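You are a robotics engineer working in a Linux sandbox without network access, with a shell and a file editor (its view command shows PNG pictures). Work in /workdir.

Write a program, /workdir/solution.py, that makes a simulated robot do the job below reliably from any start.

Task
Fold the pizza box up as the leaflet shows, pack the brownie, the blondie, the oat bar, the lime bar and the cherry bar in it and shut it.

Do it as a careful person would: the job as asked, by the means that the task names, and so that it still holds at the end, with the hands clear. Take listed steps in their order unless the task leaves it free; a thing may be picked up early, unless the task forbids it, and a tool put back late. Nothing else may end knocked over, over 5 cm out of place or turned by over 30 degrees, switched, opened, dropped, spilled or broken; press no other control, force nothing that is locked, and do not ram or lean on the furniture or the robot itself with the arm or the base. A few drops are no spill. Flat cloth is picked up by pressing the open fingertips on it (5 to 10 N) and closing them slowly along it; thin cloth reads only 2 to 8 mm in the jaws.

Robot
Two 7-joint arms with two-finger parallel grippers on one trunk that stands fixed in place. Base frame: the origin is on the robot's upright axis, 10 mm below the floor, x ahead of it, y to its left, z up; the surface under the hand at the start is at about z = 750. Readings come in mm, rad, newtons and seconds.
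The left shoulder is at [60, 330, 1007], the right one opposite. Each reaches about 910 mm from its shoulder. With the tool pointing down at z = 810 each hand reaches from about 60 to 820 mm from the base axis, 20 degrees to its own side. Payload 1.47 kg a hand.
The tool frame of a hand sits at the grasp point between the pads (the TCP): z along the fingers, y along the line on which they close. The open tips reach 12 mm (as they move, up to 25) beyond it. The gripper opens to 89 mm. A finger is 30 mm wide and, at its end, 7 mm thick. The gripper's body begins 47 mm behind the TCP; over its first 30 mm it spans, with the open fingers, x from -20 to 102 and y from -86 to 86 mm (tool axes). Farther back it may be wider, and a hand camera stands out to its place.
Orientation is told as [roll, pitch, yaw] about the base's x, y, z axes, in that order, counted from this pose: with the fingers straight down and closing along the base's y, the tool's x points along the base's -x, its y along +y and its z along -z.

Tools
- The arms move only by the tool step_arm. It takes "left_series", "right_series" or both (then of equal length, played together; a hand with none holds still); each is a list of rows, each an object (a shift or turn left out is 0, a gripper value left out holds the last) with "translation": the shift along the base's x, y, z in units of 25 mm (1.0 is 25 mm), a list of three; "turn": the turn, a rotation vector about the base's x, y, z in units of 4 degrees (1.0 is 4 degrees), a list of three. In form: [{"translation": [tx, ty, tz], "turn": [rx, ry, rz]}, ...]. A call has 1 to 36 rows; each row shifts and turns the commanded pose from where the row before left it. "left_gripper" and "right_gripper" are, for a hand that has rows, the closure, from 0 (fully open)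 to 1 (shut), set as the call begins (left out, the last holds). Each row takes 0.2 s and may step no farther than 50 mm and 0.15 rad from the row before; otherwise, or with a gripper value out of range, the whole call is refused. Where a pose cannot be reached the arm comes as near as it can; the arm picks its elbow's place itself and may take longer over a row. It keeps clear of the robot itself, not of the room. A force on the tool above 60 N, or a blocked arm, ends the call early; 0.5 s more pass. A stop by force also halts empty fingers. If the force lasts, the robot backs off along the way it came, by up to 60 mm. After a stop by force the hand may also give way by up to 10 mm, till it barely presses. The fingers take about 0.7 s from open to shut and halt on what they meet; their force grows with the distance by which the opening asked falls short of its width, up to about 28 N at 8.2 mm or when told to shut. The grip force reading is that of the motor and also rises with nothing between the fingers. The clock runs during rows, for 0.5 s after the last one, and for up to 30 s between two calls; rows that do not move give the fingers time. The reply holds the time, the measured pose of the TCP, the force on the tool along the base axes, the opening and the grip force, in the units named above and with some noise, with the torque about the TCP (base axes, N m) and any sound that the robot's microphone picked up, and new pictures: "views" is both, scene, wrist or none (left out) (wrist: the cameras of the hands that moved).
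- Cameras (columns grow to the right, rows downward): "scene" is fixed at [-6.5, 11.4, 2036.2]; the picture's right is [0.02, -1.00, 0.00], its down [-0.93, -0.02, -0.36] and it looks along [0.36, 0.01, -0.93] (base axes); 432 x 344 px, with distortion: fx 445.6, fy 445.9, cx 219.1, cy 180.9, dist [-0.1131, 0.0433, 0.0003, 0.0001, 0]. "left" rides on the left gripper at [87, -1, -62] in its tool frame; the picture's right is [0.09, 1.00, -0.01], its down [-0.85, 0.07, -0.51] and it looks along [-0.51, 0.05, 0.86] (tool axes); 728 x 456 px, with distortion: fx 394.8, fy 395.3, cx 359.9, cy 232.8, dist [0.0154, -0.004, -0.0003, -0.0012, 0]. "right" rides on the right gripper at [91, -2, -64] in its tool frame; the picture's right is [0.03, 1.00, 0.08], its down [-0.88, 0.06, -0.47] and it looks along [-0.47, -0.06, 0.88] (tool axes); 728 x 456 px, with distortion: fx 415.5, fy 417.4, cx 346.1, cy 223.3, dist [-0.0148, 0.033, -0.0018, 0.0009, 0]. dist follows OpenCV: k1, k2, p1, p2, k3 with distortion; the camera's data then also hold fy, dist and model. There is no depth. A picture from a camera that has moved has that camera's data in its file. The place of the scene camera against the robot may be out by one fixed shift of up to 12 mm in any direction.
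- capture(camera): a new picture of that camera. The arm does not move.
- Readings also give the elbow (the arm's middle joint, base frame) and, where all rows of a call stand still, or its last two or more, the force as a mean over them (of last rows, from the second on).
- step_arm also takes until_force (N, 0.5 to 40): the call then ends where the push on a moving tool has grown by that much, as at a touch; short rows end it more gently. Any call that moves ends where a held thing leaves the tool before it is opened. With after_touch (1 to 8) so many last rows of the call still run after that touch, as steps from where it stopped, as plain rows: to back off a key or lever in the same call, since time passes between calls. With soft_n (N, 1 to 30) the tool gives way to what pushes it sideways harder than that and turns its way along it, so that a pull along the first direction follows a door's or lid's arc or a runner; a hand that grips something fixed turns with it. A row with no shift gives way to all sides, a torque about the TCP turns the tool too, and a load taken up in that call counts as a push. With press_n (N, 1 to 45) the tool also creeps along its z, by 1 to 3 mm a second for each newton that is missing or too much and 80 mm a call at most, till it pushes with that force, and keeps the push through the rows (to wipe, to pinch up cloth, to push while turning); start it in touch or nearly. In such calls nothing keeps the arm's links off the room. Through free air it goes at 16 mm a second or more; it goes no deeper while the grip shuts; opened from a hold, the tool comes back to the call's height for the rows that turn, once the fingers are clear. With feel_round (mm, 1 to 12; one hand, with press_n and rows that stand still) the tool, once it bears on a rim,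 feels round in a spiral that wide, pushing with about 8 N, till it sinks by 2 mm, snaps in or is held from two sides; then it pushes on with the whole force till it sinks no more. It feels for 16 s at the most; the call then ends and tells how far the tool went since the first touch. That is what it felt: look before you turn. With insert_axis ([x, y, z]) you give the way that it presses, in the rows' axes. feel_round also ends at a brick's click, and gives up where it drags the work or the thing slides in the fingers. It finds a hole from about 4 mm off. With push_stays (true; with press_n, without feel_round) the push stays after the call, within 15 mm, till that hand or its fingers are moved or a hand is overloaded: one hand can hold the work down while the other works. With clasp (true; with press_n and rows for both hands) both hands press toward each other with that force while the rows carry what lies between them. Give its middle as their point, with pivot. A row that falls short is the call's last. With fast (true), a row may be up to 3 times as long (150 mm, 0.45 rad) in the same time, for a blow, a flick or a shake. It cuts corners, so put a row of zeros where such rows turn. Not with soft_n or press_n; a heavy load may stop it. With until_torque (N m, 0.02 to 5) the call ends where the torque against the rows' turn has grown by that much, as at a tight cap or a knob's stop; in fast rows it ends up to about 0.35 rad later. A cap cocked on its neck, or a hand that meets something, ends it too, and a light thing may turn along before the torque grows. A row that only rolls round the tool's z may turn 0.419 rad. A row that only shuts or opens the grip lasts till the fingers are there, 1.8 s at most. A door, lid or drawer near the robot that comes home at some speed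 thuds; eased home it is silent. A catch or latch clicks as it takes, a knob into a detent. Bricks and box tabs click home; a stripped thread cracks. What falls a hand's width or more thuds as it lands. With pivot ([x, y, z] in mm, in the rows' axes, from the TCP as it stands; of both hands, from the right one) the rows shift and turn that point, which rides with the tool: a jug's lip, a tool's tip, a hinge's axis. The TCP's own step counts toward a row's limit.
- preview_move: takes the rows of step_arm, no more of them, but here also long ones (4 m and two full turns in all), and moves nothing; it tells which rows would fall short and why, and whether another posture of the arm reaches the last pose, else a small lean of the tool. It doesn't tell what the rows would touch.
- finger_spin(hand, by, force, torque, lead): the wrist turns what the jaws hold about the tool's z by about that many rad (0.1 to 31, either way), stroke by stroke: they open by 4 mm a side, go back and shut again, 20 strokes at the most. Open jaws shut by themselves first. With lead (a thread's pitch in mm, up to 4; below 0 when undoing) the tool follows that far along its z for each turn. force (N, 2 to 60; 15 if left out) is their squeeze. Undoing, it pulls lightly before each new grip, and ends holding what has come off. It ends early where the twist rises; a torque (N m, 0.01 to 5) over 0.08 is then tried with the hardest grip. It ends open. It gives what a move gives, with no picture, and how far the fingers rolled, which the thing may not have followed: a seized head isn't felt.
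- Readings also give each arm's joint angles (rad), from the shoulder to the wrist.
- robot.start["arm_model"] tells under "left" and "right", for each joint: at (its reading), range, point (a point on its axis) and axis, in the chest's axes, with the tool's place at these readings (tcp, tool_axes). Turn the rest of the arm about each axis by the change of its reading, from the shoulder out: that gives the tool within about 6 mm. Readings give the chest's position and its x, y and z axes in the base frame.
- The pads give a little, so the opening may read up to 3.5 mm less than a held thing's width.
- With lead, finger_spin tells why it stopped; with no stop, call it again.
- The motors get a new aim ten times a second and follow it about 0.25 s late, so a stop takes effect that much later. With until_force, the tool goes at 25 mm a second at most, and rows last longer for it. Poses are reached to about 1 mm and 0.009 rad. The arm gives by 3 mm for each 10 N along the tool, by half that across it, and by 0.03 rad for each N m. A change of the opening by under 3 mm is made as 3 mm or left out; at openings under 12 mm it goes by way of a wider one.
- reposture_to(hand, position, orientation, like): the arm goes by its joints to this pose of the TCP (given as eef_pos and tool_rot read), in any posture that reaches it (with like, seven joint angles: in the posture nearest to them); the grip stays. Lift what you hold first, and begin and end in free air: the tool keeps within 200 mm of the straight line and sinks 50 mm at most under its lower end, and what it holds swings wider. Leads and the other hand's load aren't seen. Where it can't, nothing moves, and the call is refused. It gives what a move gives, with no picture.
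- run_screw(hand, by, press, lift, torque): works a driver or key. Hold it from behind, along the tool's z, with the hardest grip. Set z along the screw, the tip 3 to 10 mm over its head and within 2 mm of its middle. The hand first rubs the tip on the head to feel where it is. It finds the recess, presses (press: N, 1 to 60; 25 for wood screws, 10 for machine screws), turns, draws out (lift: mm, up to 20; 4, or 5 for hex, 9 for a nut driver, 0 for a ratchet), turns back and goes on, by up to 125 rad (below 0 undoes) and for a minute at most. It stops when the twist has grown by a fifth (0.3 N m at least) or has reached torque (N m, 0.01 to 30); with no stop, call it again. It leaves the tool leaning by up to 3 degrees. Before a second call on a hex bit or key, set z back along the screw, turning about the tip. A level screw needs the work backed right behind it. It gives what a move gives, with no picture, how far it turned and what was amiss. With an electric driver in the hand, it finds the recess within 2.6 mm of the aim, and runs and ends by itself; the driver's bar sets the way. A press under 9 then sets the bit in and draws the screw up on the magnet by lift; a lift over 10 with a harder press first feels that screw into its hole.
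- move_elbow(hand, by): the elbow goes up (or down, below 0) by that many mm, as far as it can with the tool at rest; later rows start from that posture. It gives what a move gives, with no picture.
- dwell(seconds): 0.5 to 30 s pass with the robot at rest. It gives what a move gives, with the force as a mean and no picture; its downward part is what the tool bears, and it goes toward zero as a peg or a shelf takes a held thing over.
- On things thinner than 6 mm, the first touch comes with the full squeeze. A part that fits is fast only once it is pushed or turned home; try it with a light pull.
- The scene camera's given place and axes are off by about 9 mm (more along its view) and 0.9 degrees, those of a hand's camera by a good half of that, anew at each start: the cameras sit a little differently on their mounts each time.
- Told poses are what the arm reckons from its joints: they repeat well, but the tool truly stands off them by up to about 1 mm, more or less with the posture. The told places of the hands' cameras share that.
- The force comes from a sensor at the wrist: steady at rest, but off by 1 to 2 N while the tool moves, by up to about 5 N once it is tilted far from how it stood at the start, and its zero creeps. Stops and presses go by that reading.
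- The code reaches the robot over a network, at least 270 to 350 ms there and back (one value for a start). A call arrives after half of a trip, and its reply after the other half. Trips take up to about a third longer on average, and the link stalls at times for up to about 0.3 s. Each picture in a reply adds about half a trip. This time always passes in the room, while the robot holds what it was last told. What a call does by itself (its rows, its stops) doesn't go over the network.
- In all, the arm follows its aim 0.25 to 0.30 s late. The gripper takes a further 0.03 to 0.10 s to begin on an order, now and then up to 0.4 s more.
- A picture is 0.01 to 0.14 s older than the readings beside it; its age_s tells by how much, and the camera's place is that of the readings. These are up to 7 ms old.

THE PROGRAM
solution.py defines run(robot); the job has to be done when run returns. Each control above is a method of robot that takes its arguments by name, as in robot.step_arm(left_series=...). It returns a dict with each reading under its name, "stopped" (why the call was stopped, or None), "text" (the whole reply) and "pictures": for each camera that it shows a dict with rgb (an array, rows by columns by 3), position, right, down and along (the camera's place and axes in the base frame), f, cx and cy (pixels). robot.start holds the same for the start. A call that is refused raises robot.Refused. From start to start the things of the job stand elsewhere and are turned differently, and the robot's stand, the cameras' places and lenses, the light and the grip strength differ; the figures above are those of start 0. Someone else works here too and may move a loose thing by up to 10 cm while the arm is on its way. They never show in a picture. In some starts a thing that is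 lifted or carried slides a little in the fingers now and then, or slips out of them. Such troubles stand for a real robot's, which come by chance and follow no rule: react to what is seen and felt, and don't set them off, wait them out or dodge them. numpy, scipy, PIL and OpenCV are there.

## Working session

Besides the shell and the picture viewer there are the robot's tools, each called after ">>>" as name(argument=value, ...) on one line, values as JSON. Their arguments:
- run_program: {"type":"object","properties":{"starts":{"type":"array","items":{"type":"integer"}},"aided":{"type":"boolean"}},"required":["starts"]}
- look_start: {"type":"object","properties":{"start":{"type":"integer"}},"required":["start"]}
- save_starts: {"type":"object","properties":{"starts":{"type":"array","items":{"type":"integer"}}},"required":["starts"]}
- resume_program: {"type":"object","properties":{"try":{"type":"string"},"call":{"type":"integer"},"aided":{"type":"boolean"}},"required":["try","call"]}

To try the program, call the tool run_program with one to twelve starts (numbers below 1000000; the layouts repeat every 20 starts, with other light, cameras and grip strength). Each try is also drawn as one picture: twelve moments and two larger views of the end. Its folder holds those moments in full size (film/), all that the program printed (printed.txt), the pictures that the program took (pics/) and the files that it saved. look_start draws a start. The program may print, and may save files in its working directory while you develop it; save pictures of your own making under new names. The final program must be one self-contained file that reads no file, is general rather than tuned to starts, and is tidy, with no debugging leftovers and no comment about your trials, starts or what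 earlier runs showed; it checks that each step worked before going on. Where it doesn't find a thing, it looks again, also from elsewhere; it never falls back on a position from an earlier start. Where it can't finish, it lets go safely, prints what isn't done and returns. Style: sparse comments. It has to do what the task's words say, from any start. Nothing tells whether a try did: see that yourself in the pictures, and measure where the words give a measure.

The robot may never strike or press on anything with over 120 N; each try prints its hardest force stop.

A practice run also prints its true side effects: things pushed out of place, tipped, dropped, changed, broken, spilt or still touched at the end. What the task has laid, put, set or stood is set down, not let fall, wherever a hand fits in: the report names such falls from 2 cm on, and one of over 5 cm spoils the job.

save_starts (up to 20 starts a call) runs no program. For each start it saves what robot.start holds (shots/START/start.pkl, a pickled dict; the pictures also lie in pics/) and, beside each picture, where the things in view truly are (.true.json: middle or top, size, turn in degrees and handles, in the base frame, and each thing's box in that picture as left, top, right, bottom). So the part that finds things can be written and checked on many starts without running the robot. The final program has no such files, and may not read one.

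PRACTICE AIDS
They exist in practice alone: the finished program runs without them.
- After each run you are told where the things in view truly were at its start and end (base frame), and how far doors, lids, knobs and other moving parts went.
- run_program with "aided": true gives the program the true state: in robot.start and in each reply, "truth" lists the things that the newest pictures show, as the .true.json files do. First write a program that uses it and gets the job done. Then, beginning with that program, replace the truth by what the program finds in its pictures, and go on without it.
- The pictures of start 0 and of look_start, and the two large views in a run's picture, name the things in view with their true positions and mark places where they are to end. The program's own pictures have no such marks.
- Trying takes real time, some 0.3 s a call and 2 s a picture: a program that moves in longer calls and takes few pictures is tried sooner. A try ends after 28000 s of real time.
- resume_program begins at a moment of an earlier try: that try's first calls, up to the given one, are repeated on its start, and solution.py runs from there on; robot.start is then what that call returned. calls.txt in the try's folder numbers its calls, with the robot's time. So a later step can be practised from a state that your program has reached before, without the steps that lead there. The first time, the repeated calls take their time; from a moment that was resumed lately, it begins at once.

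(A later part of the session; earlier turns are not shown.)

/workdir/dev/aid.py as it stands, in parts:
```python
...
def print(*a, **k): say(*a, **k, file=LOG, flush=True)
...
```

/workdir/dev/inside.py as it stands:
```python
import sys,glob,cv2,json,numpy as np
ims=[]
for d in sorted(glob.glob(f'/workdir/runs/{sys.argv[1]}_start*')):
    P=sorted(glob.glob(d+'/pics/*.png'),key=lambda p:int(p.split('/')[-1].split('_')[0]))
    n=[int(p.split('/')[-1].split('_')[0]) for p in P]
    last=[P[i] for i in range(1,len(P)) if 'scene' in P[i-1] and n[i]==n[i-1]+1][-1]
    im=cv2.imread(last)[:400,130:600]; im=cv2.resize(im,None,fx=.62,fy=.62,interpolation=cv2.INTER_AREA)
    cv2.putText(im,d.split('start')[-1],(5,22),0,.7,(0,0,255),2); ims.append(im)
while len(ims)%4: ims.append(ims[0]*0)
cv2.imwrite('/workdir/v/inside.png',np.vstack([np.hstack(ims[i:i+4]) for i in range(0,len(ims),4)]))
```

>>> run_program(starts=[168,169,170,171,172,173,174,175,176,177])

```text
start 168: the program ran to its end; ended at 1201 s after 576 calls; force stops 0; side effects: none; picture: runs/168_start168/film.png
truly, at the start (base frame, mm): pizza box middle [389.0, 18.0, 747.0], turned 9.0 degrees; brownie middle [636.0, 197.0, 770.0], turned -163.0 degrees; pizza box inside top [389.0, 20.0, 748.0], turned 9.0 degrees; blondie middle [626.0, 115.0, 769.0], turned -54.0 degrees; oat bar middle [604.0, 22.0, 769.0], turned -64.0 degrees; lime bar middle [595.0, -48.0, 769.0], turned 94.0 degrees; cherry bar middle [575.0, -156.0, 769.0], turned 154.0 degrees; pizza box right front ear middle [517.0, -80.0, 747.0], turned to -0.0 degrees (shut 90.0, open 0.0); pizza box inner wall middle [416.0, -150.0, 747.0], turned to 0.0 degrees (shut 90.0, open 0.0); pizza box wall top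 middle [411.0, -123.0, 747.0], turned to -0.0 degrees (shut 90.0, open 0.0); pizza box front wall middle [407.0, -96.0, 747.0], turned to -0.0 degrees (shut 90.0, open 0.0); pizza box lid middle [354.0, 242.0, 747.0], turned to 0.0 degrees (shut 90.0, open 0.0); pizza box right lid wing middle [453.0, 261.0, 747.0], turned to 0.0 degrees (shut 90.0, open 0.0); pizza box back wall middle [371.0, 133.0, 747.0], turned to -0.0 degrees (shut 90.0, open 0.0); pizza box right back ear middle [480.0, 149.0, 747.0], turned to 0.0 degrees (shut 90.0, open 0.0); marble slab middle [609.0, 21.0, 752.0], turned -99.0 degrees
truly, at the end (base frame, mm): pizza box inside top [375.0, -31.0, 748.0], turned -2.0 degrees; pizza box wall top middle [372.0, -121.0, 795.0], turned to 93.4 degrees (shut 90.0, open 0.0); pizza box front wall middle [372.0, -124.0, 771.0], turned to 89.4 degrees (shut 90.0, open 0.0); pizza box inner wall middle [373.0, -117.0, 771.0], turned to 85.7 degrees (shut 90.0, open 0.0); pizza box lid flap middle [373.0, -113.0, 769.0], turned to 85.0 degrees (shut 90.0, open 0.0); pizza box lid middle [376.0, -25.0, 792.0], turned to 94.6 degrees (shut 90.0, open 0.0); pizza box left lid wing middle [297.0, -25.0, 773.0], turned to 99.8 degrees (shut 90.0, open 0.0); pizza box right lid wing middle [454.0, -31.0, 773.0], turned to 100.1 degrees (shut 90.0, open 0.0); pizza box left side middle [289.0, -30.0, 771.0], turned to 90.7 degrees (shut 90.0, open 0.0); pizza box right side middle [461.0, -35.0, 771.0], turned to 91.4 degrees (shut 90.0, open 0.0); pizza box back wall middle [378.0, 60.0, 771.0], turned to 87.6 degrees (shut 90.0, open 0.0); pulp strainer middle [314.0, -465.0, 759.0], turned -102.0 degrees; marble slab middle [609.0, 21.0, 752.0], turned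 -99.0 degrees; spouted juice bowl middle [543.0, -495.0, 774.0], turned -41.0 degrees
truly, parts that move: pizza box right front ear turns from 90 (shut) to 0 (open) degrees: -0 at the start, -78.9 to 170.8 on the way, 89.6 at the end; pizza box inner wall turns from 90 (shut) to 0 (open) degrees: 0 at the start, 0 to 109 on the way, 85.7 at the end; pizza box wall top turns from 90 (shut) to 0 (open) degrees: -0 at the start, -0 to 95.1 on the way, 93.4 at the end; pizza box front wall turns from 90 (shut) to 0 (open) degrees: -0 at the start, -0 to 91 on the way, 89.4 at the end; pizza box lid turns from 90 (shut) to 0 (open) degrees: 0 at the start, -1 to 94.6 on the way, 94.6 at the end; pizza box right lid wing turns from 90 (shut) to 0 (open) degrees: 0 at the start, 0 to 172 on the way, 100.1 at the end; pizza box back wall turns from 90 (shut) to 0 (open) degrees: -0 at the start, -0.2 to 90.7 on the way, 87.6 at the end; pizza box right back ear turns from 90 (shut) to 0 (open) degrees: 0 at the start, -78.9 to 171.5 on the way, 90.6 at the end
The box is folded, packed and shut.

start 169: the program ran to its end; ended at 1200 s after 565 calls; force stops 0; side effects: none; picture: runs/168_start169/film.png
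truly, at the start (base frame, mm): pizza box middle [427.0, -192.0, 750.0], turned 19.0 degrees; brownie middle [599.0, -97.0, 771.0], turned -114.0 degrees; pizza box inside top [427.0, -190.0, 751.0], turned 19.0 degrees; blondie middle [608.0, -28.0, 770.0], turned -77.0 degrees; oat bar middle [601.0, 47.0, 770.0], turned -170.0 degrees; lime bar middle [626.0, 108.0, 771.0], turned -82.0 degrees; cherry bar middle [627.0, 184.0, 771.0], turned -89.0 degrees; pizza box inner wall middle [482.0, -353.0, 750.0], turned to 0.0 degrees (shut 90.0, open 0.0); pizza box wall top middle [473.0, -328.0, 750.0], turned to -0.0 degrees (shut 90.0, open 0.0); pizza box right front ear middle [570.0, -268.0, 750.0], turned to -0.0 degrees (shut 90.0, open 0.0); pizza box front wall middle [464.0, -302.0, 750.0], turned to -0.0 degrees (shut 90.0, open 0.0); marble slab middle [611.0, 56.0, 754.0], turned 84.0 degrees; pizza box right lid wing middle [449.0, 58.0, 750.0], turned to 0.0 degrees (shut 90.0, open 0.0); pizza box left front ear middle [360.0, -339.0, 750.0], turned to -0.0 degrees (shut 90.0, open 0.0); spouted juice bowl middle [557.0, -588.0, 777.0], turned -89.0 degrees; pizza box right side middle [532.0, -156.0, 750.0], turned to 0.0 degrees (shut 90.0, open 0.0)
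truly, at the end (base frame, mm): pizza box inside top [374.0, -82.0, 751.0], turned -2.0 degrees; pizza box wall top middle [370.0, -173.0, 798.0], turned to 92.8 degrees (shut 90.0, open 0.0); pizza box front wall middle [370.0, -176.0, 774.0], turned to 89.4 degrees (shut 90.0, open 0.0); pizza box inner wall middle [370.0, -169.0, 774.0], turned to 86.3 degrees (shut 90.0, open 0.0); pizza box lid flap middle [370.0, -164.0, 771.0], turned to 85.1 degrees (shut 90.0, open 0.0); pizza box lid middle [374.0, -77.0, 794.0], turned to 94.6 degrees (shut 90.0, open 0.0); pizza box left lid wing middle [295.0, -77.0, 776.0], turned to 100.0 degrees (shut 90.0, open 0.0); pizza box right lid wing middle [452.0, -83.0, 776.0], turned to 100.1 degrees (shut 90.0, open 0.0); pizza box left side middle [288.0, -81.0, 774.0], turned to 91.5 degrees (shut 90.0, open 0.0); pizza box right side middle [459.0, -87.0, 774.0], turned to 91.5 degrees (shut 90.0, open 0.0); pizza box back wall middle [377.0, 8.0, 774.0], turned to 87.6 degrees (shut 90.0, open 0.0); pulp strainer middle [405.0, -525.0, 760.0], turned -125.0 degrees; marble slab middle [611.0, 56.0, 754.0], turned 84.0 degrees
truly, parts that move: pizza box inner wall turns from 90 (shut) to 0 (open) degrees: 0 at the start, 0 to 110.2 on the way, 86.3 at the end; pizza box wall top turns from 90 (shut) to 0 (open) degrees: -0 at the start, -0 to 95.1 on the way, 92.8 at the end; pizza box right front ear turns from 90 (shut) to 0 (open) degrees: -0 at the start, -78.9 to 172 on the way, 89.6 at the end; pizza box front wall turns from 90 (shut) to 0 (open) degrees: -0 at the start, -0 to 91.1 on the way, 89.4 at the end; pizza box right lid wing turns from 90 (shut) to 0 (open) degrees: 0 at the start, 0 to 172 on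 the way, 100.1 at the end; pizza box left front ear turns from 90 (shut) to 0 (open) degrees: -0 at the start, -78.9 to 171.7 on the way, 89.6 at the end; pizza box right side turns from 90 (shut) to 0 (open) degrees: 0 at the start, 0 to 161.5 on the way, 91.5 at the end; pizza box lid flap turns from 90 (shut) to 0 (open) degrees: 0 at the start, 0 to 98 on the way, 85.1 at the end
The box is folded, packed and shut.

start 170: the program ran to its end; ended at 1199 s after 584 calls; force stops 0; side effects: none; picture: runs/168_start170/film.png
truly, at the start (base frame, mm): pizza box middle [452.0, 169.0, 745.0], turned -22.0 degrees; brownie middle [708.0, -21.0, 766.0], turned 16.0 degrees; pizza box inside top [452.0, 171.0, 747.0], turned -22.0 degrees; blondie middle [700.0, -113.0, 767.0], turned 23.0 degrees; oat bar middle [707.0, 160.0, 767.0], turned 1.0 degrees; lime bar middle [691.0, -182.0, 767.0], turned -70.0 degrees; cherry bar middle [689.0, 66.0, 767.0], turned -95.0 degrees; pizza box left side middle [349.0, 210.0, 745.0], turned to 0.0 degrees (shut 90.0, open 0.0); pizza box back wall middle [495.0, 277.0, 745.0], turned to -0.0 degrees (shut 90.0, open 0.0); pizza box left back ear middle [392.0, 317.0, 745.0], turned to 0.0 degrees (shut 90.0, open 0.0); pizza box front wall middle [409.0, 62.0, 745.0], turned to -0.0 degrees (shut 90.0, open 0.0); pizza box left front ear middle [306.0, 101.0, 745.0], turned to -0.0 degrees (shut 90.0, open 0.0); pizza box right side middle [555.0, 128.0, 745.0], turned to 0.0 degrees (shut 90.0, open 0.0); pizza box inner wall middle [389.0, 11.0, 745.0], turned to 0.0 degrees (shut 90.0, open 0.0); pizza box wall top middle [399.0, 36.0, 745.0], turned to -0.0 degrees (shut 90.0, open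 0.0); pizza box right front ear middle [511.0, 19.0, 745.0], turned to -0.0 degrees (shut 90.0, open 0.0)
truly, at the end (base frame, mm): pizza box inside top [440.0, 27.0, 747.0], turned 7.0 degrees; pizza box wall top middle [450.0, -63.0, 793.0], turned to 94.3 degrees (shut 90.0, open 0.0); pizza box front wall middle [450.0, -66.0, 769.0], turned to 89.4 degrees (shut 90.0, open 0.0); pizza box inner wall middle [449.0, -59.0, 769.0], turned to 84.8 degrees (shut 90.0, open 0.0); pizza box lid flap middle [449.0, -54.0, 767.0], turned to 85.1 degrees (shut 90.0, open 0.0); pizza box lid middle [439.0, 32.0, 790.0], turned to 94.6 degrees (shut 90.0, open 0.0); pizza box left lid wing middle [361.0, 21.0, 771.0], turned to 100.1 degrees (shut 90.0, open 0.0); pizza box left side middle [354.0, 16.0, 769.0], turned to 90.8 degrees (shut 90.0, open 0.0); pizza box right lid wing middle [517.0, 39.0, 771.0], turned to 100.0 degrees (shut 90.0, open 0.0); pizza box right side middle [525.0, 35.0, 769.0], turned to 91.5 degrees (shut 90.0, open 0.0); pizza box back wall middle [429.0, 117.0, 769.0], turned to 87.6 degrees (shut 90.0, open 0.0); marble slab middle [698.0, -13.0, 750.0], turned 91.0 degrees; pulp strainer middle [502.0, -400.0, 757.0], turned -63.0 degrees
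truly, parts that move: pizza box left side turns from 90 (shut) to 0 (open) degrees: 0 at the start, 0 to 160.8 on the way, 90.8 at the end; pizza box back wall turns from 90 (shut) to 0 (open) degrees: -0 at the start, -0.2 to 90.7 on the way, 87.6 at the end; pizza box left back ear turns from 90 (shut) to 0 (open) degrees: 0 at the start, -78.4 to 169.3 on the way, 91.1 at the end; pizza box front wall turns from 90 (shut) to 0 (open) degrees: -0 at the start, -0 to 91.3 on the way, 89.4 at the end; pizza box left front ear turns from 90 (shut) to 0 (open) degrees: -0 at the start, -78.4 to 172 on the way, 89.6 at the end; pizza box right side turns from 90 (shut) to 0 (open) degrees: 0 at the start, 0 to 161.5 on the way, 91.5 at the end; pizza box inner wall turns from 90 (shut) to 0 (open) degrees: 0 at the start, 0 to 105.7 on the way, 84.8 at the end; pizza box wall top turns from 90 (shut) to 0 (open) degrees: -0 at the start, -0 to 97.3 on the way, 94.3 at the end
The box is folded, packed and shut.

start 171: the program ran to its end; ended at 1189 s after 554 calls; force stops 0; side effects: none; picture: runs/168_start171/film.png
truly, at the start (base frame, mm): pizza box middle [351.0, -15.0, 740.0], turned -5.0 degrees; brownie middle [575.0, 11.0, 763.0], turned -156.0 degrees; pizza box inside top [351.0, -13.0, 742.0], turned -5.0 degrees; blondie middle [595.0, 83.0, 763.0], turned -14.0 degrees; oat bar middle [615.0, 151.0, 762.0], turned 73.0 degrees; lime bar middle [541.0, -174.0, 762.0], turned -5.0 degrees; cherry bar middle [573.0, -89.0, 762.0], turned -163.0 degrees; pizza box right front ear middle [451.0, -141.0, 740.0], turned to -0.0 degrees (shut 90.0, open 0.0); pizza box inner wall middle [337.0, -184.0, 740.0], turned to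 0.0 degrees (shut 90.0, open 0.0); pizza box wall top middle [339.0, -157.0, 740.0], turned to -0.0 degrees (shut 90.0, open 0.0); pizza box front wall middle [341.0, -130.0, 740.0], turned to -0.0 degrees (shut 90.0, open 0.0); pizza box lid middle [370.0, 211.0, 740.0], turned to 0.0 degrees (shut 90.0, open 0.0); pizza box right lid wing middle [471.0, 206.0, 740.0], turned to 0.0 degrees (shut 90.0, open 0.0); pizza box back wall middle [361.0, 101.0, 740.0], turned to -0.0 degrees (shut 90.0, open 0.0); pizza box lid flap middle [379.0, 316.0, 740.0], turned to 0.0 degrees (shut 90.0, open 0.0); pizza box right back ear middle [471.0, 91.0, 740.0], turned to 0.0 degrees (shut 90.0, open 0.0)
truly, at the end (base frame, mm): pizza box inside top [353.0, -33.0, 742.0], turned -3.0 degrees; pizza box wall top middle [348.0, -123.0, 788.0], turned to 93.9 degrees (shut 90.0, open 0.0); pizza box front wall middle [348.0, -126.0, 764.0], turned to 89.4 degrees (shut 90.0, open 0.0); pizza box inner wall middle [348.0, -119.0, 764.0], turned to 85.2 degrees (shut 90.0, open 0.0); pizza box lid flap middle [348.0, -114.0, 762.0], turned to 85.1 degrees (shut 90.0, open 0.0); pizza box lid middle [354.0, -27.0, 785.0], turned to 94.6 degrees (shut 90.0, open 0.0); pizza box right lid wing middle [432.0, -35.0, 766.0], turned to 100.3 degrees (shut 90.0, open 0.0); pizza box right side middle [439.0, -40.0, 764.0], turned to 91.5 degrees (shut 90.0, open 0.0); pizza box left lid wing middle [275.0, -25.0, 766.0], turned to 100.2 degrees (shut 90.0, open 0.0); pizza box left side middle [267.0, -29.0, 764.0], turned to 91.5 degrees (shut 90.0, open 0.0); pizza box back wall middle [359.0, 58.0, 764.0], turned to 87.6 degrees (shut 90.0, open 0.0); marble slab middle [581.0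, -2.0, 745.0], turned -99.0 degrees; pulp strainer middle [290.0, -549.0, 752.0], turned -139.0 degrees
truly, parts that move: pizza box right front ear turns from 90 (shut) to 0 (open) degrees: -0 at the start, -78.9 to 172 on the way, 89.6 at the end; pizza box inner wall turns from 90 (shut) to 0 (open) degrees: 0 at the start, 0 to 105.4 on the way, 85.2 at the end; pizza box wall top turns from 90 (shut) to 0 (open) degrees: -0 at the start, -0 to 97.4 on the way, 93.9 at the end; pizza box front wall turns from 90 (shut) to 0 (open) degrees: -0 at the start, -0 to 91.3 on the way, 89.4 at the end; pizza box lid turns from 90 (shut) to 0 (open) degrees: 0 at the start, -0.2 to 94.6 on the way, 94.6 at the end; pizza box right lid wing turns from 90 (shut) to 0 (open) degrees: 0 at the start, 0 to 172 on the way, 100.3 at the end; pizza box back wall turns from 90 (shut) to 0 (open) degrees: -0 at the start, -0.2 to 91 on the way, 87.6 at the end; pizza box lid flap turns from 90 (shut) to 0 (open) degrees: 0 at the start, 0 to 101.9 on the way, 85.1 at the end
The box is folded, packed and shut.

start 172: the program ran to its end; ended at 1173 s after 562 calls; force stops 0; side effects: none; picture: runs/168_start172/film.png
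truly, at the start (base frame, mm): pizza box middle [392.0, -59.0, 735.0], turned 177.0 degrees; brownie middle [580.0, 125.0, 757.0], turned 120.0 degrees; pizza box inside top [391.0, -60.0, 737.0], turned 177.0 degrees; blondie middle [631.0, -26.0, 757.0], turned -138.0 degrees; oat bar middle [608.0, 39.0, 756.0], turned -92.0 degrees; lime bar middle [553.0, 210.0, 757.0], turned 129.0 degrees; cherry bar middle [652.0, -105.0, 757.0], turned -38.0 degrees; pizza box back wall middle [385.0, -174.0, 735.0], turned to -0.0 degrees (shut 90.0, open 0.0); pizza box inner wall middle [401.0, 111.0, 735.0], turned to 0.0 degrees (shut 90.0, open 0.0); pizza box left back ear middle [495.0, -180.0, 735.0], turned to 0.0 degrees (shut 90.0, open 0.0); pizza box wall top middle [399.0, 84.0, 735.0], turned to -0.0 degrees (shut 90.0, open 0.0); pizza box front wall middle [398.0, 57.0, 735.0], turned to -0.0 degrees (shut 90.0, open 0.0); pizza box left side middle [502.0, -65.0, 735.0], turned to 0.0 degrees (shut 90.0, open 0.0); pizza box lid middle [379.0, -285.0, 735.0], turned to 0.0 degrees (shut 90.0, open 0.0); pizza box left front ear middle [508.0, 53.0, 735.0], turned to -0.0 degrees (shut 90.0, open 0.0); pizza box left lid wing middle [479.0, -293.0, 735.0], turned to 0.0 degrees (shut 90.0, open 0.0)
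truly, at the end (base frame, mm): pizza box inside top [372.0, 42.0, 737.0], turned -177.0 degrees; pizza box wall top middle [368.0, 132.0, 783.0], turned to 93.6 degrees (shut 90.0, open 0.0); pizza box front wall middle [368.0, 135.0, 759.0], turned to 89.4 degrees (shut 90.0, open 0.0); pizza box inner wall middle [368.0, 128.0, 759.0], turned to 85.6 degrees (shut 90.0, open 0.0); pizza box lid flap middle [368.0, 124.0, 757.0], turned to 85.1 degrees (shut 90.0, open 0.0); pizza box lid middle [373.0, 37.0, 780.0], turned to 94.6 degrees (shut 90.0, open 0.0); pizza box left lid wing middle [451.0, 43.0, 761.0], turned to 100.0 degrees (shut 90.0, open 0.0); pizza box left side middle [458.0, 48.0, 759.0], turned to 91.5 degrees (shut 90.0, open 0.0); pizza box right lid wing middle [294.0, 35.0, 761.0], turned to 99.9 degrees (shut 90.0, open 0.0); pizza box right side middle [287.0, 39.0, 759.0], turned to 91.5 degrees (shut 90.0, open 0.0); pizza box back wall middle [377.0, -49.0, 759.0], turned to 87.6 degrees (shut 90.0, open 0.0); marble slab middle [613.0, 40.0, 740.0], turned -74.0 degrees
truly, parts that move: pizza box back wall turns from 90 (shut) to 0 (open) degrees: -0 at the start, -0.2 to 90.7 on the way, 87.6 at the end; pizza box inner wall turns from 90 (shut) to 0 (open) degrees: 0 at the start, 0 to 108.9 on the way, 85.6 at the end; pizza box left back ear turns from 90 (shut) to 0 (open) degrees: 0 at the start, -78.9 to 170.4 on the way, 90 at the end; pizza box wall top turns from 90 (shut) to 0 (open) degrees: -0 at the start, -0 to 97.6 on the way, 93.6 at the end; pizza box front wall turns from 90 (shut) to 0 (open) degrees: -0 at the start, -0 to 91.4 on the way, 89.4 at the end; pizza box left side turns from 90 (shut) to 0 (open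) degrees: 0 at the start, 0 to 161.7 on the way, 91.5 at the end; pizza box lid turns from 90 (shut) to 0 (open) degrees: 0 at the start, -0.1 to 94.6 on the way, 94.6 at the end; pizza box left front ear turns from 90 (shut) to 0 (open) degrees: -0 at the start, -78.9 to 170.9 on the way, 89.6 at the end
The box is folded, packed and shut.

start 173: the program ran to its end; ended at 1274 s after 617 calls; force stops 0; side effects: none; picture: runs/168_start173/film.png
truly, at the start (base frame, mm): pizza box middle [380.0, -63.0, 732.0], turned -5.0 degrees; brownie middle [650.0, 147.0, 754.0], turned -28.0 degrees; pizza box inside top [380.0, -61.0, 733.0], turned -5.0 degrees; blondie middle [621.0, -104.0, 753.0], turned -115.0 degrees; oat bar middle [628.0, -31.0, 754.0], turned -113.0 degrees; lime bar middle [638.0, 56.0, 753.0], turned -81.0 degrees; cherry bar middle [610.0, -183.0, 753.0], turned -163.0 degrees; pizza box right front ear middle [480.0, -190.0, 732.0], turned to -0.0 degrees (shut 90.0, open 0.0); pizza box front wall middle [370.0, -179.0, 732.0], turned to -0.0 degrees (shut 90.0, open 0.0); pizza box wall top middle [368.0, -206.0, 732.0], turned to -0.0 degrees (shut 90.0, open 0.0); pizza box inner wall middle [365.0, -233.0, 732.0], turned to 0.0 degrees (shut 90.0, open 0.0); pizza box lid middle [400.0, 162.0, 732.0], turned to 0.0 degrees (shut 90.0, open 0.0); pizza box right side middle [490.0, -73.0, 732.0], turned to 0.0 degrees (shut 90.0, open 0.0); pizza box lid flap middle [409.0, 268.0, 732.0], turned to 0.0 degrees (shut 90.0, open 0.0); pizza box right lid wing middle [500.0, 157.0, 732.0], turned to 0.0 degrees (shut 90.0, open 0.0); pizza box left lid wing middle [300.0, 174.0, 732.0], turned to 0.0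 degrees (shut 90.0, open 0.0)
truly, at the end (base frame, mm): pizza box middle [404.0, -41.0, 732.0], turned 1.0 degrees; pizza box inside top [404.0, -40.0, 733.0], turned 1.0 degrees; pizza box wall top middle [405.0, -130.0, 780.0], turned to 94.9 degrees (shut 90.0, open 0.0); pizza box front wall middle [405.0, -133.0, 756.0], turned to 89.5 degrees (shut 90.0, open 0.0); pizza box inner wall middle [405.0, -126.0, 756.0], turned to 84.8 degrees (shut 90.0, open 0.0); pizza box lid flap middle [405.0, -122.0, 754.0], turned to 84.4 degrees (shut 90.0, open 0.0); pizza box lid middle [404.0, -34.0, 777.0], turned to 94.6 degrees (shut 90.0, open 0.0); pizza box left lid wing middle [325.0, -38.0, 758.0], turned to 99.6 degrees (shut 90.0, open 0.0); pizza box left side middle [318.0, -43.0, 756.0], turned to 90.6 degrees (shut 90.0, open 0.0); pizza box right lid wing middle [483.0, -36.0, 758.0], turned to 99.7 degrees (shut 90.0, open 0.0); pizza box right side middle [490.0, -40.0, 756.0], turned to 91.5 degrees (shut 90.0, open 0.0); pizza box back wall middle [402.0, 51.0, 756.0], turned to 87.5 degrees (shut 90.0, open 0.0); marble slab middle [632.0, -19.0, 736.0], turned -98.0 degrees
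truly, parts that move: pizza box right front ear turns from 90 (shut) to 0 (open) degrees: -0 at the start, -78.9 to 111.1 on the way, 89.6 at the end; pizza box front wall turns from 90 (shut) to 0 (open) degrees: -0 at the start, -0 to 91.3 on the way, 89.5 at the end; pizza box wall top turns from 90 (shut) to 0 (open) degrees: -0 at the start, -0 to 95 on the way, 94.9 at the end; pizza box inner wall turns from 90 (shut) to 0 (open) degrees: 0 at the start, 0 to 105.4 on the way, 84.8 at the end; pizza box lid turns from 90 (shut) to 0 (open) degrees: 0 at the start, -1.1 to 94.6 on the way, 94.6 at the end; pizza box right side turns from 90 (shut) to 0 (open) degrees: 0 at the start, 0 to 161.6 on the way, 91.5 at the end; pizza box lid flap turns from 90 (shut) to 0 (open) degrees: 0 at the start, 0 to 96.2 on the way, 84.4 at the end; pizza box right lid wing turns from 90 (shut) to 0 (open) degrees: 0 at the start, 0 to 172 on the way, 99.7 at the end
pack bar 3: stopped in row 14 (left hand): the held thing left the tool; the commanded pose is now the measured one
The box is folded, packed and shut.

start 174: the program ran to its end; ended at 1149 s after 548 calls; force stops 0; side effects: none; picture: runs/168_start174/film.png
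truly, at the start (base frame, mm): pizza box middle [407.0, -77.0, 748.0], turned -2.0 degrees; brownie middle [594.0, 142.0, 771.0], turned -101.0 degrees; pizza box inside top [407.0, -75.0, 750.0], turned -2.0 degrees; blondie middle [578.0, 237.0, 770.0], turned -127.0 degrees; oat bar middle [615.0, 74.0, 771.0], turned 76.0 degrees; lime bar middle [614.0, 0.0, 770.0], turned 39.0 degrees; cherry bar middle [637.0, -84.0, 770.0], turned 149.0 degrees; pizza box front wall middle [403.0, -193.0, 748.0], turned to -0.0 degrees (shut 90.0, open 0.0); pizza box wall top middle [403.0, -220.0, 748.0], turned to -0.0 degrees (shut 90.0, open 0.0); pizza box inner wall middle [402.0, -247.0, 748.0], turned to 0.0 degrees (shut 90.0, open 0.0); pizza box right front ear middle [514.0, -198.0, 748.0], turned to -0.0 degrees (shut 90.0, open 0.0); pizza box right side middle [517.0, -80.0, 748.0], turned to 0.0 degrees (shut 90.0, open 0.0); pizza box left front ear middle [293.0, -191.0, 748.0], turned to -0.0 degrees (shut 90.0, open 0.0); pizza box left side middle [296.0, -74.0, 748.0], turned to 0.0 degrees (shut 90.0, open 0.0); pizza box lid middle [413.0, 149.0, 748.0], turned to 0.0 degrees (shut 90.0, open 0.0); pizza box back wall middle [410.0, 39.0, 748.0], turned to -0.0 degrees (shut 90.0, open 0.0)
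truly, at the end (base frame, mm): pizza box inside top [395.0, -24.0, 750.0], turned 6.0 degrees; pizza box wall top middle [405.0, -113.0, 796.0], turned to 94.2 degrees (shut 90.0, open 0.0); pizza box front wall middle [405.0, -117.0, 773.0], turned to 89.4 degrees (shut 90.0, open 0.0); pizza box inner wall middle [404.0, -110.0, 772.0], turned to 84.9 degrees (shut 90.0, open 0.0); pizza box lid flap middle [404.0, -105.0, 770.0], turned to 85.2 degrees (shut 90.0, open 0.0); pizza box lid middle [395.0, -18.0, 793.0], turned to 94.5 degrees (shut 90.0, open 0.0); pizza box right lid wing middle [473.0, -13.0, 775.0], turned to 100.1 degrees (shut 90.0, open 0.0); pizza box left lid wing middle [317.0, -29.0, 775.0], turned to 100.0 degrees (shut 90.0, open 0.0); pizza box right side middle [481.0, -17.0, 773.0], turned to 91.5 degrees (shut 90.0, open 0.0); pizza box left side middle [310.0, -34.0, 773.0], turned to 91.5 degrees (shut 90.0, open 0.0); pizza box back wall middle [386.0, 67.0, 773.0], turned to 87.7 degrees (shut 90.0, open 0.0); pulp strainer middle [413.0, -446.0, 761.0], turned -89.0 degrees; marble slab middle [610.0, 64.0, 753.0], turned -82.0 degrees; box leaflet middle [782.0, -10.0, 880.0], turned -85.0 degrees
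truly, parts that move: pizza box front wall turns from 90 (shut) to 0 (open) degrees: -0 at the start, -0 to 91.3 on the way, 89.4 at the end; pizza box wall top turns from 90 (shut) to 0 (open) degrees: -0 at the start, -0 to 95 on the way, 94.2 at the end; pizza box inner wall turns from 90 (shut) to 0 (open) degrees: 0 at the start, 0 to 107.7 on the way, 84.9 at the end; pizza box right front ear turns from 90 (shut) to 0 (open) degrees: -0 at the start, -78.9 to 171.2 on the way, 89.6 at the end; pizza box right side turns from 90 (shut) to 0 (open) degrees: 0 at the start, 0 to 161.7 on the way, 91.5 at the end; pizza box left front ear turns from 90 (shut) to 0 (open) degrees: -0 at the start, -78.9 to 172 on the way, 89.6 at the end; pizza box left side turns from 90 (shut) to 0 (open) degrees: 0 at the start, 0 to 161.3 on the way, 91.5 at the end; pizza box lid turns from 90 (shut) to 0 (open) degrees: 0 at the start, -0.9 to 94.5 on the way, 94.5 at the end
The box is folded, packed and shut.

start 175: the program ran to its end; ended at 1242 s after 588 calls; force stops 0; side effects: none; picture: runs/168_start175/film.png
truly, at the start (base frame, mm): pizza box middle [476.0, -203.0, 741.0], turned 11.0 degrees; brownie middle [639.0, 401.0, 761.0], turned 38.0 degrees; pizza box inside top [476.0, -201.0, 742.0], turned 11.0 degrees; blondie middle [635.0, 323.0, 761.0], turned -64.0 degrees; oat bar middle [627.0, 108.0, 762.0], turned -30.0 degrees; lime bar middle [629.0, 181.0, 761.0], turned -4.0 degrees; cherry bar middle [630.0, 255.0, 761.0], turned -63.0 degrees; pizza box back wall middle [454.0, -89.0, 741.0], turned to -0.0 degrees (shut 90.0, open 0.0); pizza box right back ear middle [563.0, -69.0, 741.0], turned to 0.0 degrees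 (shut 90.0, open 0.0); pizza box lid middle [434.0, 19.0, 741.0], turned to 0.0 degrees (shut 90.0, open 0.0); pizza box right lid wing middle [532.0, 41.0, 741.0], turned to 0.0 degrees (shut 90.0, open 0.0); pizza box right side middle [585.0, -182.0, 741.0], turned to 0.0 degrees (shut 90.0, open 0.0); pizza box left back ear middle [346.0, -110.0, 741.0], turned to 0.0 degrees (shut 90.0, open 0.0); pizza box lid flap middle [414.0, 123.0, 741.0], turned to 0.0 degrees (shut 90.0, open 0.0); pizza box left lid wing middle [334.0, 4.0, 741.0], turned to 0.0 degrees (shut 90.0, open 0.0); pizza box left side middle [367.0, -224.0, 741.0], turned to 0.0 degrees (shut 90.0, open 0.0)
truly, at the end (base frame, mm): pizza box inside top [418.0, -37.0, 742.0], turned 3.0 degrees; pizza box wall top middle [423.0, -127.0, 788.0], turned to 94.0 degrees (shut 90.0, open 0.0); pizza box front wall middle [424.0, -130.0, 765.0], turned to 89.4 degrees (shut 90.0, open 0.0); pizza box inner wall middle [423.0, -123.0, 764.0], turned to 85.2 degrees (shut 90.0, open 0.0); pizza box lid flap middle [423.0, -119.0, 762.0], turned to 85.0 degrees (shut 90.0, open 0.0); pizza box lid middle [418.0, -31.0, 785.0], turned to 94.6 degrees (shut 90.0, open 0.0); pizza box left lid wing middle [340.0, -38.0, 767.0], turned to 100.0 degrees (shut 90.0, open 0.0); pizza box right lid wing middle [497.0, -29.0, 767.0], turned to 100.0 degrees (shut 90.0, open 0.0); pizza box left side middle [332.0, -43.0, 765.0], turned to 91.1 degrees (shut 90.0, open 0.0); pizza box right side middle [504.0, -34.0, 765.0], turned to 91.4 degrees (shut 90.0, open 0.0); pizza box back wall middle [413.0, 54.0, 765.0], turned to 87.6 degrees (shut 90.0, open 0.0); marble slab middle [627.0, 247.0, 745.0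], turned -93.0 degrees; pulp strainer middle [422.0, -518.0, 751.0], turned -104.0 degrees
truly, parts that move: pizza box back wall turns from 90 (shut) to 0 (open) degrees: -0 at the start, -0.2 to 90.7 on the way, 87.6 at the end; pizza box right back ear turns from 90 (shut) to 0 (open) degrees: 0 at the start, -78.9 to 172 on the way, 91.6 at the end; pizza box lid turns from 90 (shut) to 0 (open) degrees: 0 at the start, -1 to 94.6 on the way, 94.6 at the end; pizza box right lid wing turns from 90 (shut) to 0 (open) degrees: 0 at the start, 0 to 172 on the way, 100 at the end; pizza box right side turns from 90 (shut) to 0 (open) degrees: 0 at the start, 0 to 161.7 on the way, 91.4 at the end; pizza box left back ear turns from 90 (shut) to 0 (open) degrees: 0 at the start, -78.9 to 168.9 on the way, 91.4 at the end; pizza box lid flap turns from 90 (shut) to 0 (open) degrees: 0 at the start, 0 to 98.4 on the way, 85 at the end; pizza box left lid wing turns from 90 (shut) to 0 (open) degrees: 0 at the start, 0 to 172 on the way, 100 at the end
pack bar 2: stopped in row 26 (left hand): the held thing left the tool; the commanded pose is now the measured one
The box is folded, packed and shut.

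start 176: the program ran to its end; ended at 1231 s after 571 calls; force stops 0; side effects: none; picture: runs/168_start176/film.png
truly, at the start (base frame, mm): pizza box middle [428.0, 35.0, 744.0], turned 19.0 degrees; brownie middle [663.0, 83.0, 765.0], turned -87.0 degrees; pizza box inside top [427.0, 37.0, 745.0], turned 19.0 degrees; blondie middle [614.0, -161.0, 765.0], turned -144.0 degrees; oat bar middle [648.0, -3.0, 764.0], turned 9.0 degrees; lime bar middle [636.0, -77.0, 765.0], turned 114.0 degrees; cherry bar middle [682.0, 167.0, 765.0], turned -36.0 degrees; pizza box back wall middle [389.0, 145.0, 744.0], turned to -0.0 degrees (shut 90.0, open 0.0); pizza box right back ear middle [494.0, 180.0, 744.0], turned to 0.0 degrees (shut 90.0, open 0.0); pizza box lid middle [353.0, 249.0, 744.0], turned to 0.0 degrees (shut 90.0, open 0.0); pizza box right lid wing middle [447.0, 285.0, 744.0], turned to 0.0 degrees (shut 90.0, open 0.0); pizza box right side middle [532.0, 72.0, 744.0], turned to 0.0 degrees (shut 90.0, open 0.0); pizza box left back ear middle [285.0, 108.0, 744.0], turned to 0.0 degrees (shut 90.0, open 0.0); pizza box inner wall middle [484.0, -125.0, 744.0], turned to 0.0 degrees (shut 90.0, open 0.0); pizza box left front ear middle [362.0, -112.0, 744.0], turned to -0.0 degrees (shut 90.0, open 0.0); pizza box wall top middle [475.0, -100.0, 744.0], turned to -0.0 degrees (shut 90.0, open 0.0)
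truly, at the end (base frame, mm): pizza box inside top [416.0, -22.0, 745.0], turned -6.0 degrees; pizza box wall top middle [407.0, -111.0, 792.0], turned to 94.5 degrees (shut 90.0, open 0.0); pizza box front wall middle [406.0, -115.0, 768.0], turned to 89.4 degrees (shut 90.0, open 0.0); pizza box inner wall middle [407.0, -108.0, 768.0], turned to 84.7 degrees (shut 90.0, open 0.0); pizza box lid flap middle [408.0, -103.0, 766.0], turned to 85.0 degrees (shut 90.0, open 0.0); pizza box lid middle [417.0, -16.0, 788.0], turned to 94.6 degrees (shut 90.0, open 0.0); pizza box left lid wing middle [338.0, -11.0, 770.0], turned to 100.1 degrees (shut 90.0, open 0.0); pizza box right lid wing middle [495.0, -27.0, 770.0], turned to 99.9 degrees (shut 90.0, open 0.0); pizza box right side middle [501.0, -32.0, 768.0], turned to 91.5 degrees (shut 90.0, open 0.0); pizza box left side middle [330.0, -15.0, 768.0], turned to 91.1 degrees (shut 90.0, open 0.0); pizza box back wall middle [425.0, 69.0, 768.0], turned to 87.6 degrees (shut 90.0, open 0.0); pulp strainer middle [456.0, -442.0, 756.0], turned -121.0 degrees; marble slab middle [644.0, -11.0, 748.0], turned -101.0 degrees
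truly, parts that move: pizza box back wall turns from 90 (shut) to 0 (open) degrees: -0 at the start, -0.2 to 90.7 on the way, 87.6 at the end; pizza box right back ear turns from 90 (shut) to 0 (open) degrees: 0 at the start, -78.9 to 172 on the way, 89.5 at the end; pizza box lid turns from 90 (shut) to 0 (open) degrees: 0 at the start, -1 to 94.6 on the way, 94.6 at the end; pizza box right lid wing turns from 90 (shut) to 0 (open) degrees: 0 at the start, 0 to 172 on the way, 99.9 at the end; pizza box right side turns from 90 (shut) to 0 (open) degrees: 0 at the start, 0 to 161.7 on the way, 91.5 at the end; pizza box left back ear turns from 90 (shut) to 0 (open) degrees: 0 at the start, -78.9 to 169.9 on the way, 89.5 at the end; pizza box inner wall turns from 90 (shut) to 0 (open) degrees: 0 at the start, 0 to 104.8 on the way, 84.7 at the end; pizza box left front ear turns from 90 (shut) to 0 (open) degrees: -0 at the start, -78.9 to 170.9 on the way, 89.6 at the end
The box is folded, packed and shut.

start 177: the program ran to its end; ended at 1277 s after 573 calls; force stops 0; side effects: none; picture: runs/168_start177/film.png
truly, at the start (base frame, mm): pizza box middle [600.0, -281.0, 736.0], turned 10.0 degrees; brownie middle [778.0, -100.0, 758.0], turned -178.0 degrees; pizza box inside top [600.0, -279.0, 737.0], turned 10.0 degrees; blondie middle [714.0, 157.0, 756.0], turned -58.0 degrees; oat bar middle [723.0, 75.0, 757.0], turned 106.0 degrees; lime bar middle [685.0, 239.0, 756.0], turned -97.0 degrees; cherry bar middle [732.0, 1.0, 756.0], turned -165.0 degrees; pizza box left back ear middle [471.0, -187.0, 736.0], turned to 0.0 degrees (shut 90.0, open 0.0); pizza box left side middle [491.0, -300.0, 736.0], turned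 to 0.0 degrees (shut 90.0, open 0.0); pizza box lid flap middle [542.0, 46.0, 736.0], turned to 0.0 degrees (shut 90.0, open 0.0); pizza box left lid wing middle [461.0, -73.0, 736.0], turned to 0.0 degrees (shut 90.0, open 0.0); pizza box back wall middle [580.0, -167.0, 736.0], turned to -0.0 degrees (shut 90.0, open 0.0); pizza box left front ear middle [512.0, -416.0, 736.0], turned to -0.0 degrees (shut 90.0, open 0.0); pizza box lid middle [560.0, -58.0, 736.0], turned to 0.0 degrees (shut 90.0, open 0.0); pizza box right lid wing middle [659.0, -37.0, 736.0], turned to 0.0 degrees (shut 90.0, open 0.0); pizza box front wall middle [620.0, -395.0, 736.0], turned to -0.0 degrees (shut 90.0, open 0.0)
truly, at the end (base frame, mm): pizza box middle [480.0, -53.0, 736.0], turned 3.0 degrees; pizza box inside top [480.0, -52.0, 737.0], turned 3.0 degrees; pizza box wall top middle [485.0, -142.0, 784.0], turned to 93.6 degrees (shut 90.0, open 0.0); pizza box front wall middle [485.0, -145.0, 760.0], turned to 89.4 degrees (shut 90.0, open 0.0); pizza box inner wall middle [485.0, -138.0, 760.0], turned to 85.5 degrees (shut 90.0, open 0.0); pizza box lid flap middle [484.0, -133.0, 758.0], turned to 85.1 degrees (shut 90.0, open 0.0); pizza box lid middle [479.0, -46.0, 781.0], turned to 94.6 degrees (shut 90.0, open 0.0); pizza box left lid wing middle [401.0, -53.0, 762.0], turned to 99.7 degrees (shut 90.0, open 0.0); pizza box right lid wing middle [558.0, -44.0, 762.0], turned to 99.8 degrees (shut 90.0, open 0.0); pizza box left side middle [394.0, -58.0, 760.0], turned to 90.6 degrees (shut 90.0, open 0.0); pizza box right side middle [565.0, -48.0, 760.0], turned to 91.3 degrees (shut 90.0, open 0.0); pizza box back wall middle [474.0, 39.0, 760.0], turned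 to 87.6 degrees (shut 90.0, open 0.0); marble slab middle [730.0, 69.0, 740.0], turned -74.0 degrees
truly, parts that move: pizza box left back ear turns from 90 (shut) to 0 (open) degrees: 0 at the start, -78.9 to 170.9 on the way, 89.8 at the end; pizza box left side turns from 90 (shut) to 0 (open) degrees: 0 at the start, -0.9 to 161 on the way, 90.6 at the end; pizza box lid flap turns from 90 (shut) to 0 (open) degrees: 0 at the start, 0 to 99.2 on the way, 85.1 at the end; pizza box left lid wing turns from 90 (shut) to 0 (open) degrees: 0 at the start, -0.7 to 171.8 on the way, 99.7 at the end; pizza box back wall turns from 90 (shut) to 0 (open) degrees: -0 at the start, -0.2 to 90.7 on the way, 87.6 at the end; pizza box left front ear turns from 90 (shut) to 0 (open) degrees: -0 at the start, -78.9 to 172 on the way, 89.6 at the end; pizza box lid turns from 90 (shut) to 0 (open) degrees: 0 at the start, -0.2 to 94.6 on the way, 94.6 at the end; pizza box right lid wing turns from 90 (shut) to 0 (open) degrees: 0 at the start, 0 to 171.8 on the way, 99.8 at the end
pack bar 4: the bar is no longer where it was seen
The box is folded, packed and shut.
```

```bash
cd /workdir && cmp solution.py dev/final_168.py && cmp solution.py runs/168_start177/solution.py && echo same && python3 dev/inside.py 168; ls runs/168_start168/film; python3 - <<'E'
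from PIL import Image
import glob
print(Image.open('/workdir/runs/168_start168/film.png').size)
for f in sorted(glob.glob('/workdir/runs/168_start168/film/*')): print(f, Image.open(f).size if f.endswith(('png','jpg')) else '')
E
```

```text
same
00_0s.png
01_92s.png
02_209s.png
03_457s.png
04_573s.png
05_740s.png
06_849s.png
07_906s.png
08_964s.png
09_1033s.png
10_1088s.png
11_1201s.png
(1280, 1000)
/workdir/runs/168_start168/film/00_0s.png (640, 400)
/workdir/runs/168_start168/film/01_92s.png (640, 400)
/workdir/runs/168_start168/film/02_209s.png (640, 400)
/workdir/runs/168_start168/film/03_457s.png (640, 400)
/workdir/runs/168_start168/film/04_573s.png (640, 400)
/workdir/runs/168_start168/film/05_740s.png (640, 400)
/workdir/runs/168_start168/film/06_849s.png (640, 400)
/workdir/runs/168_start168/film/07_906s.png (640, 400)
/workdir/runs/168_start168/film/08_964s.png (640, 400)
/workdir/runs/168_start168/film/09_1033s.png (640, 400)
/workdir/runs/168_start168/film/10_1088s.png (640, 400)
/workdir/runs/168_start168/film/11_1201s.png (640, 400)
```

View /workdir/v/inside.png

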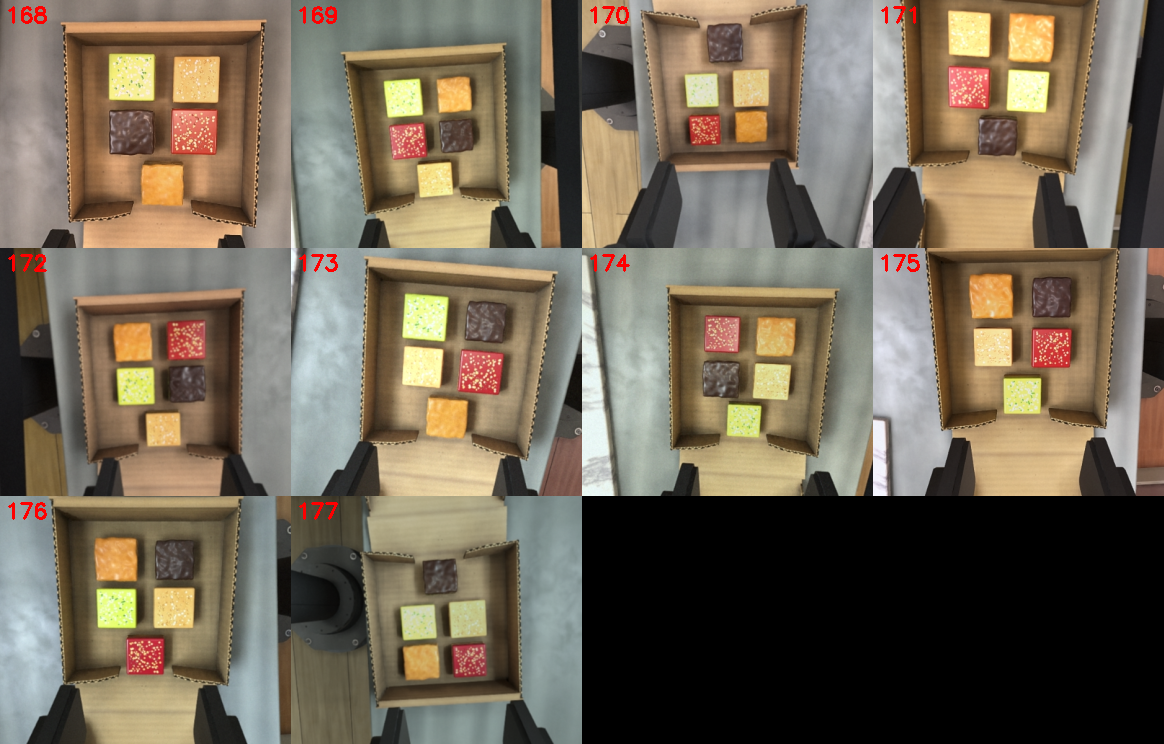

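```bash
cd /workdir && python3 - <<'E'
from PIL import Image, ImageDraw
import glob
M=Image.new('RGB',(1600,750))
for i,s in enumerate(range(168,178)):
    f=sorted(glob.glob(f'runs/168_start{s}/film/11_*'))[0]
    im=Image.open(f).convert('RGB').resize((400,250)); ImageDraw.Draw(im).text((4,4),str(s),fill='red')
    M.paste(im,(i%4*400,i//4*250))
M.save('v/ends168.png')
E
```

```text
(no output)
```

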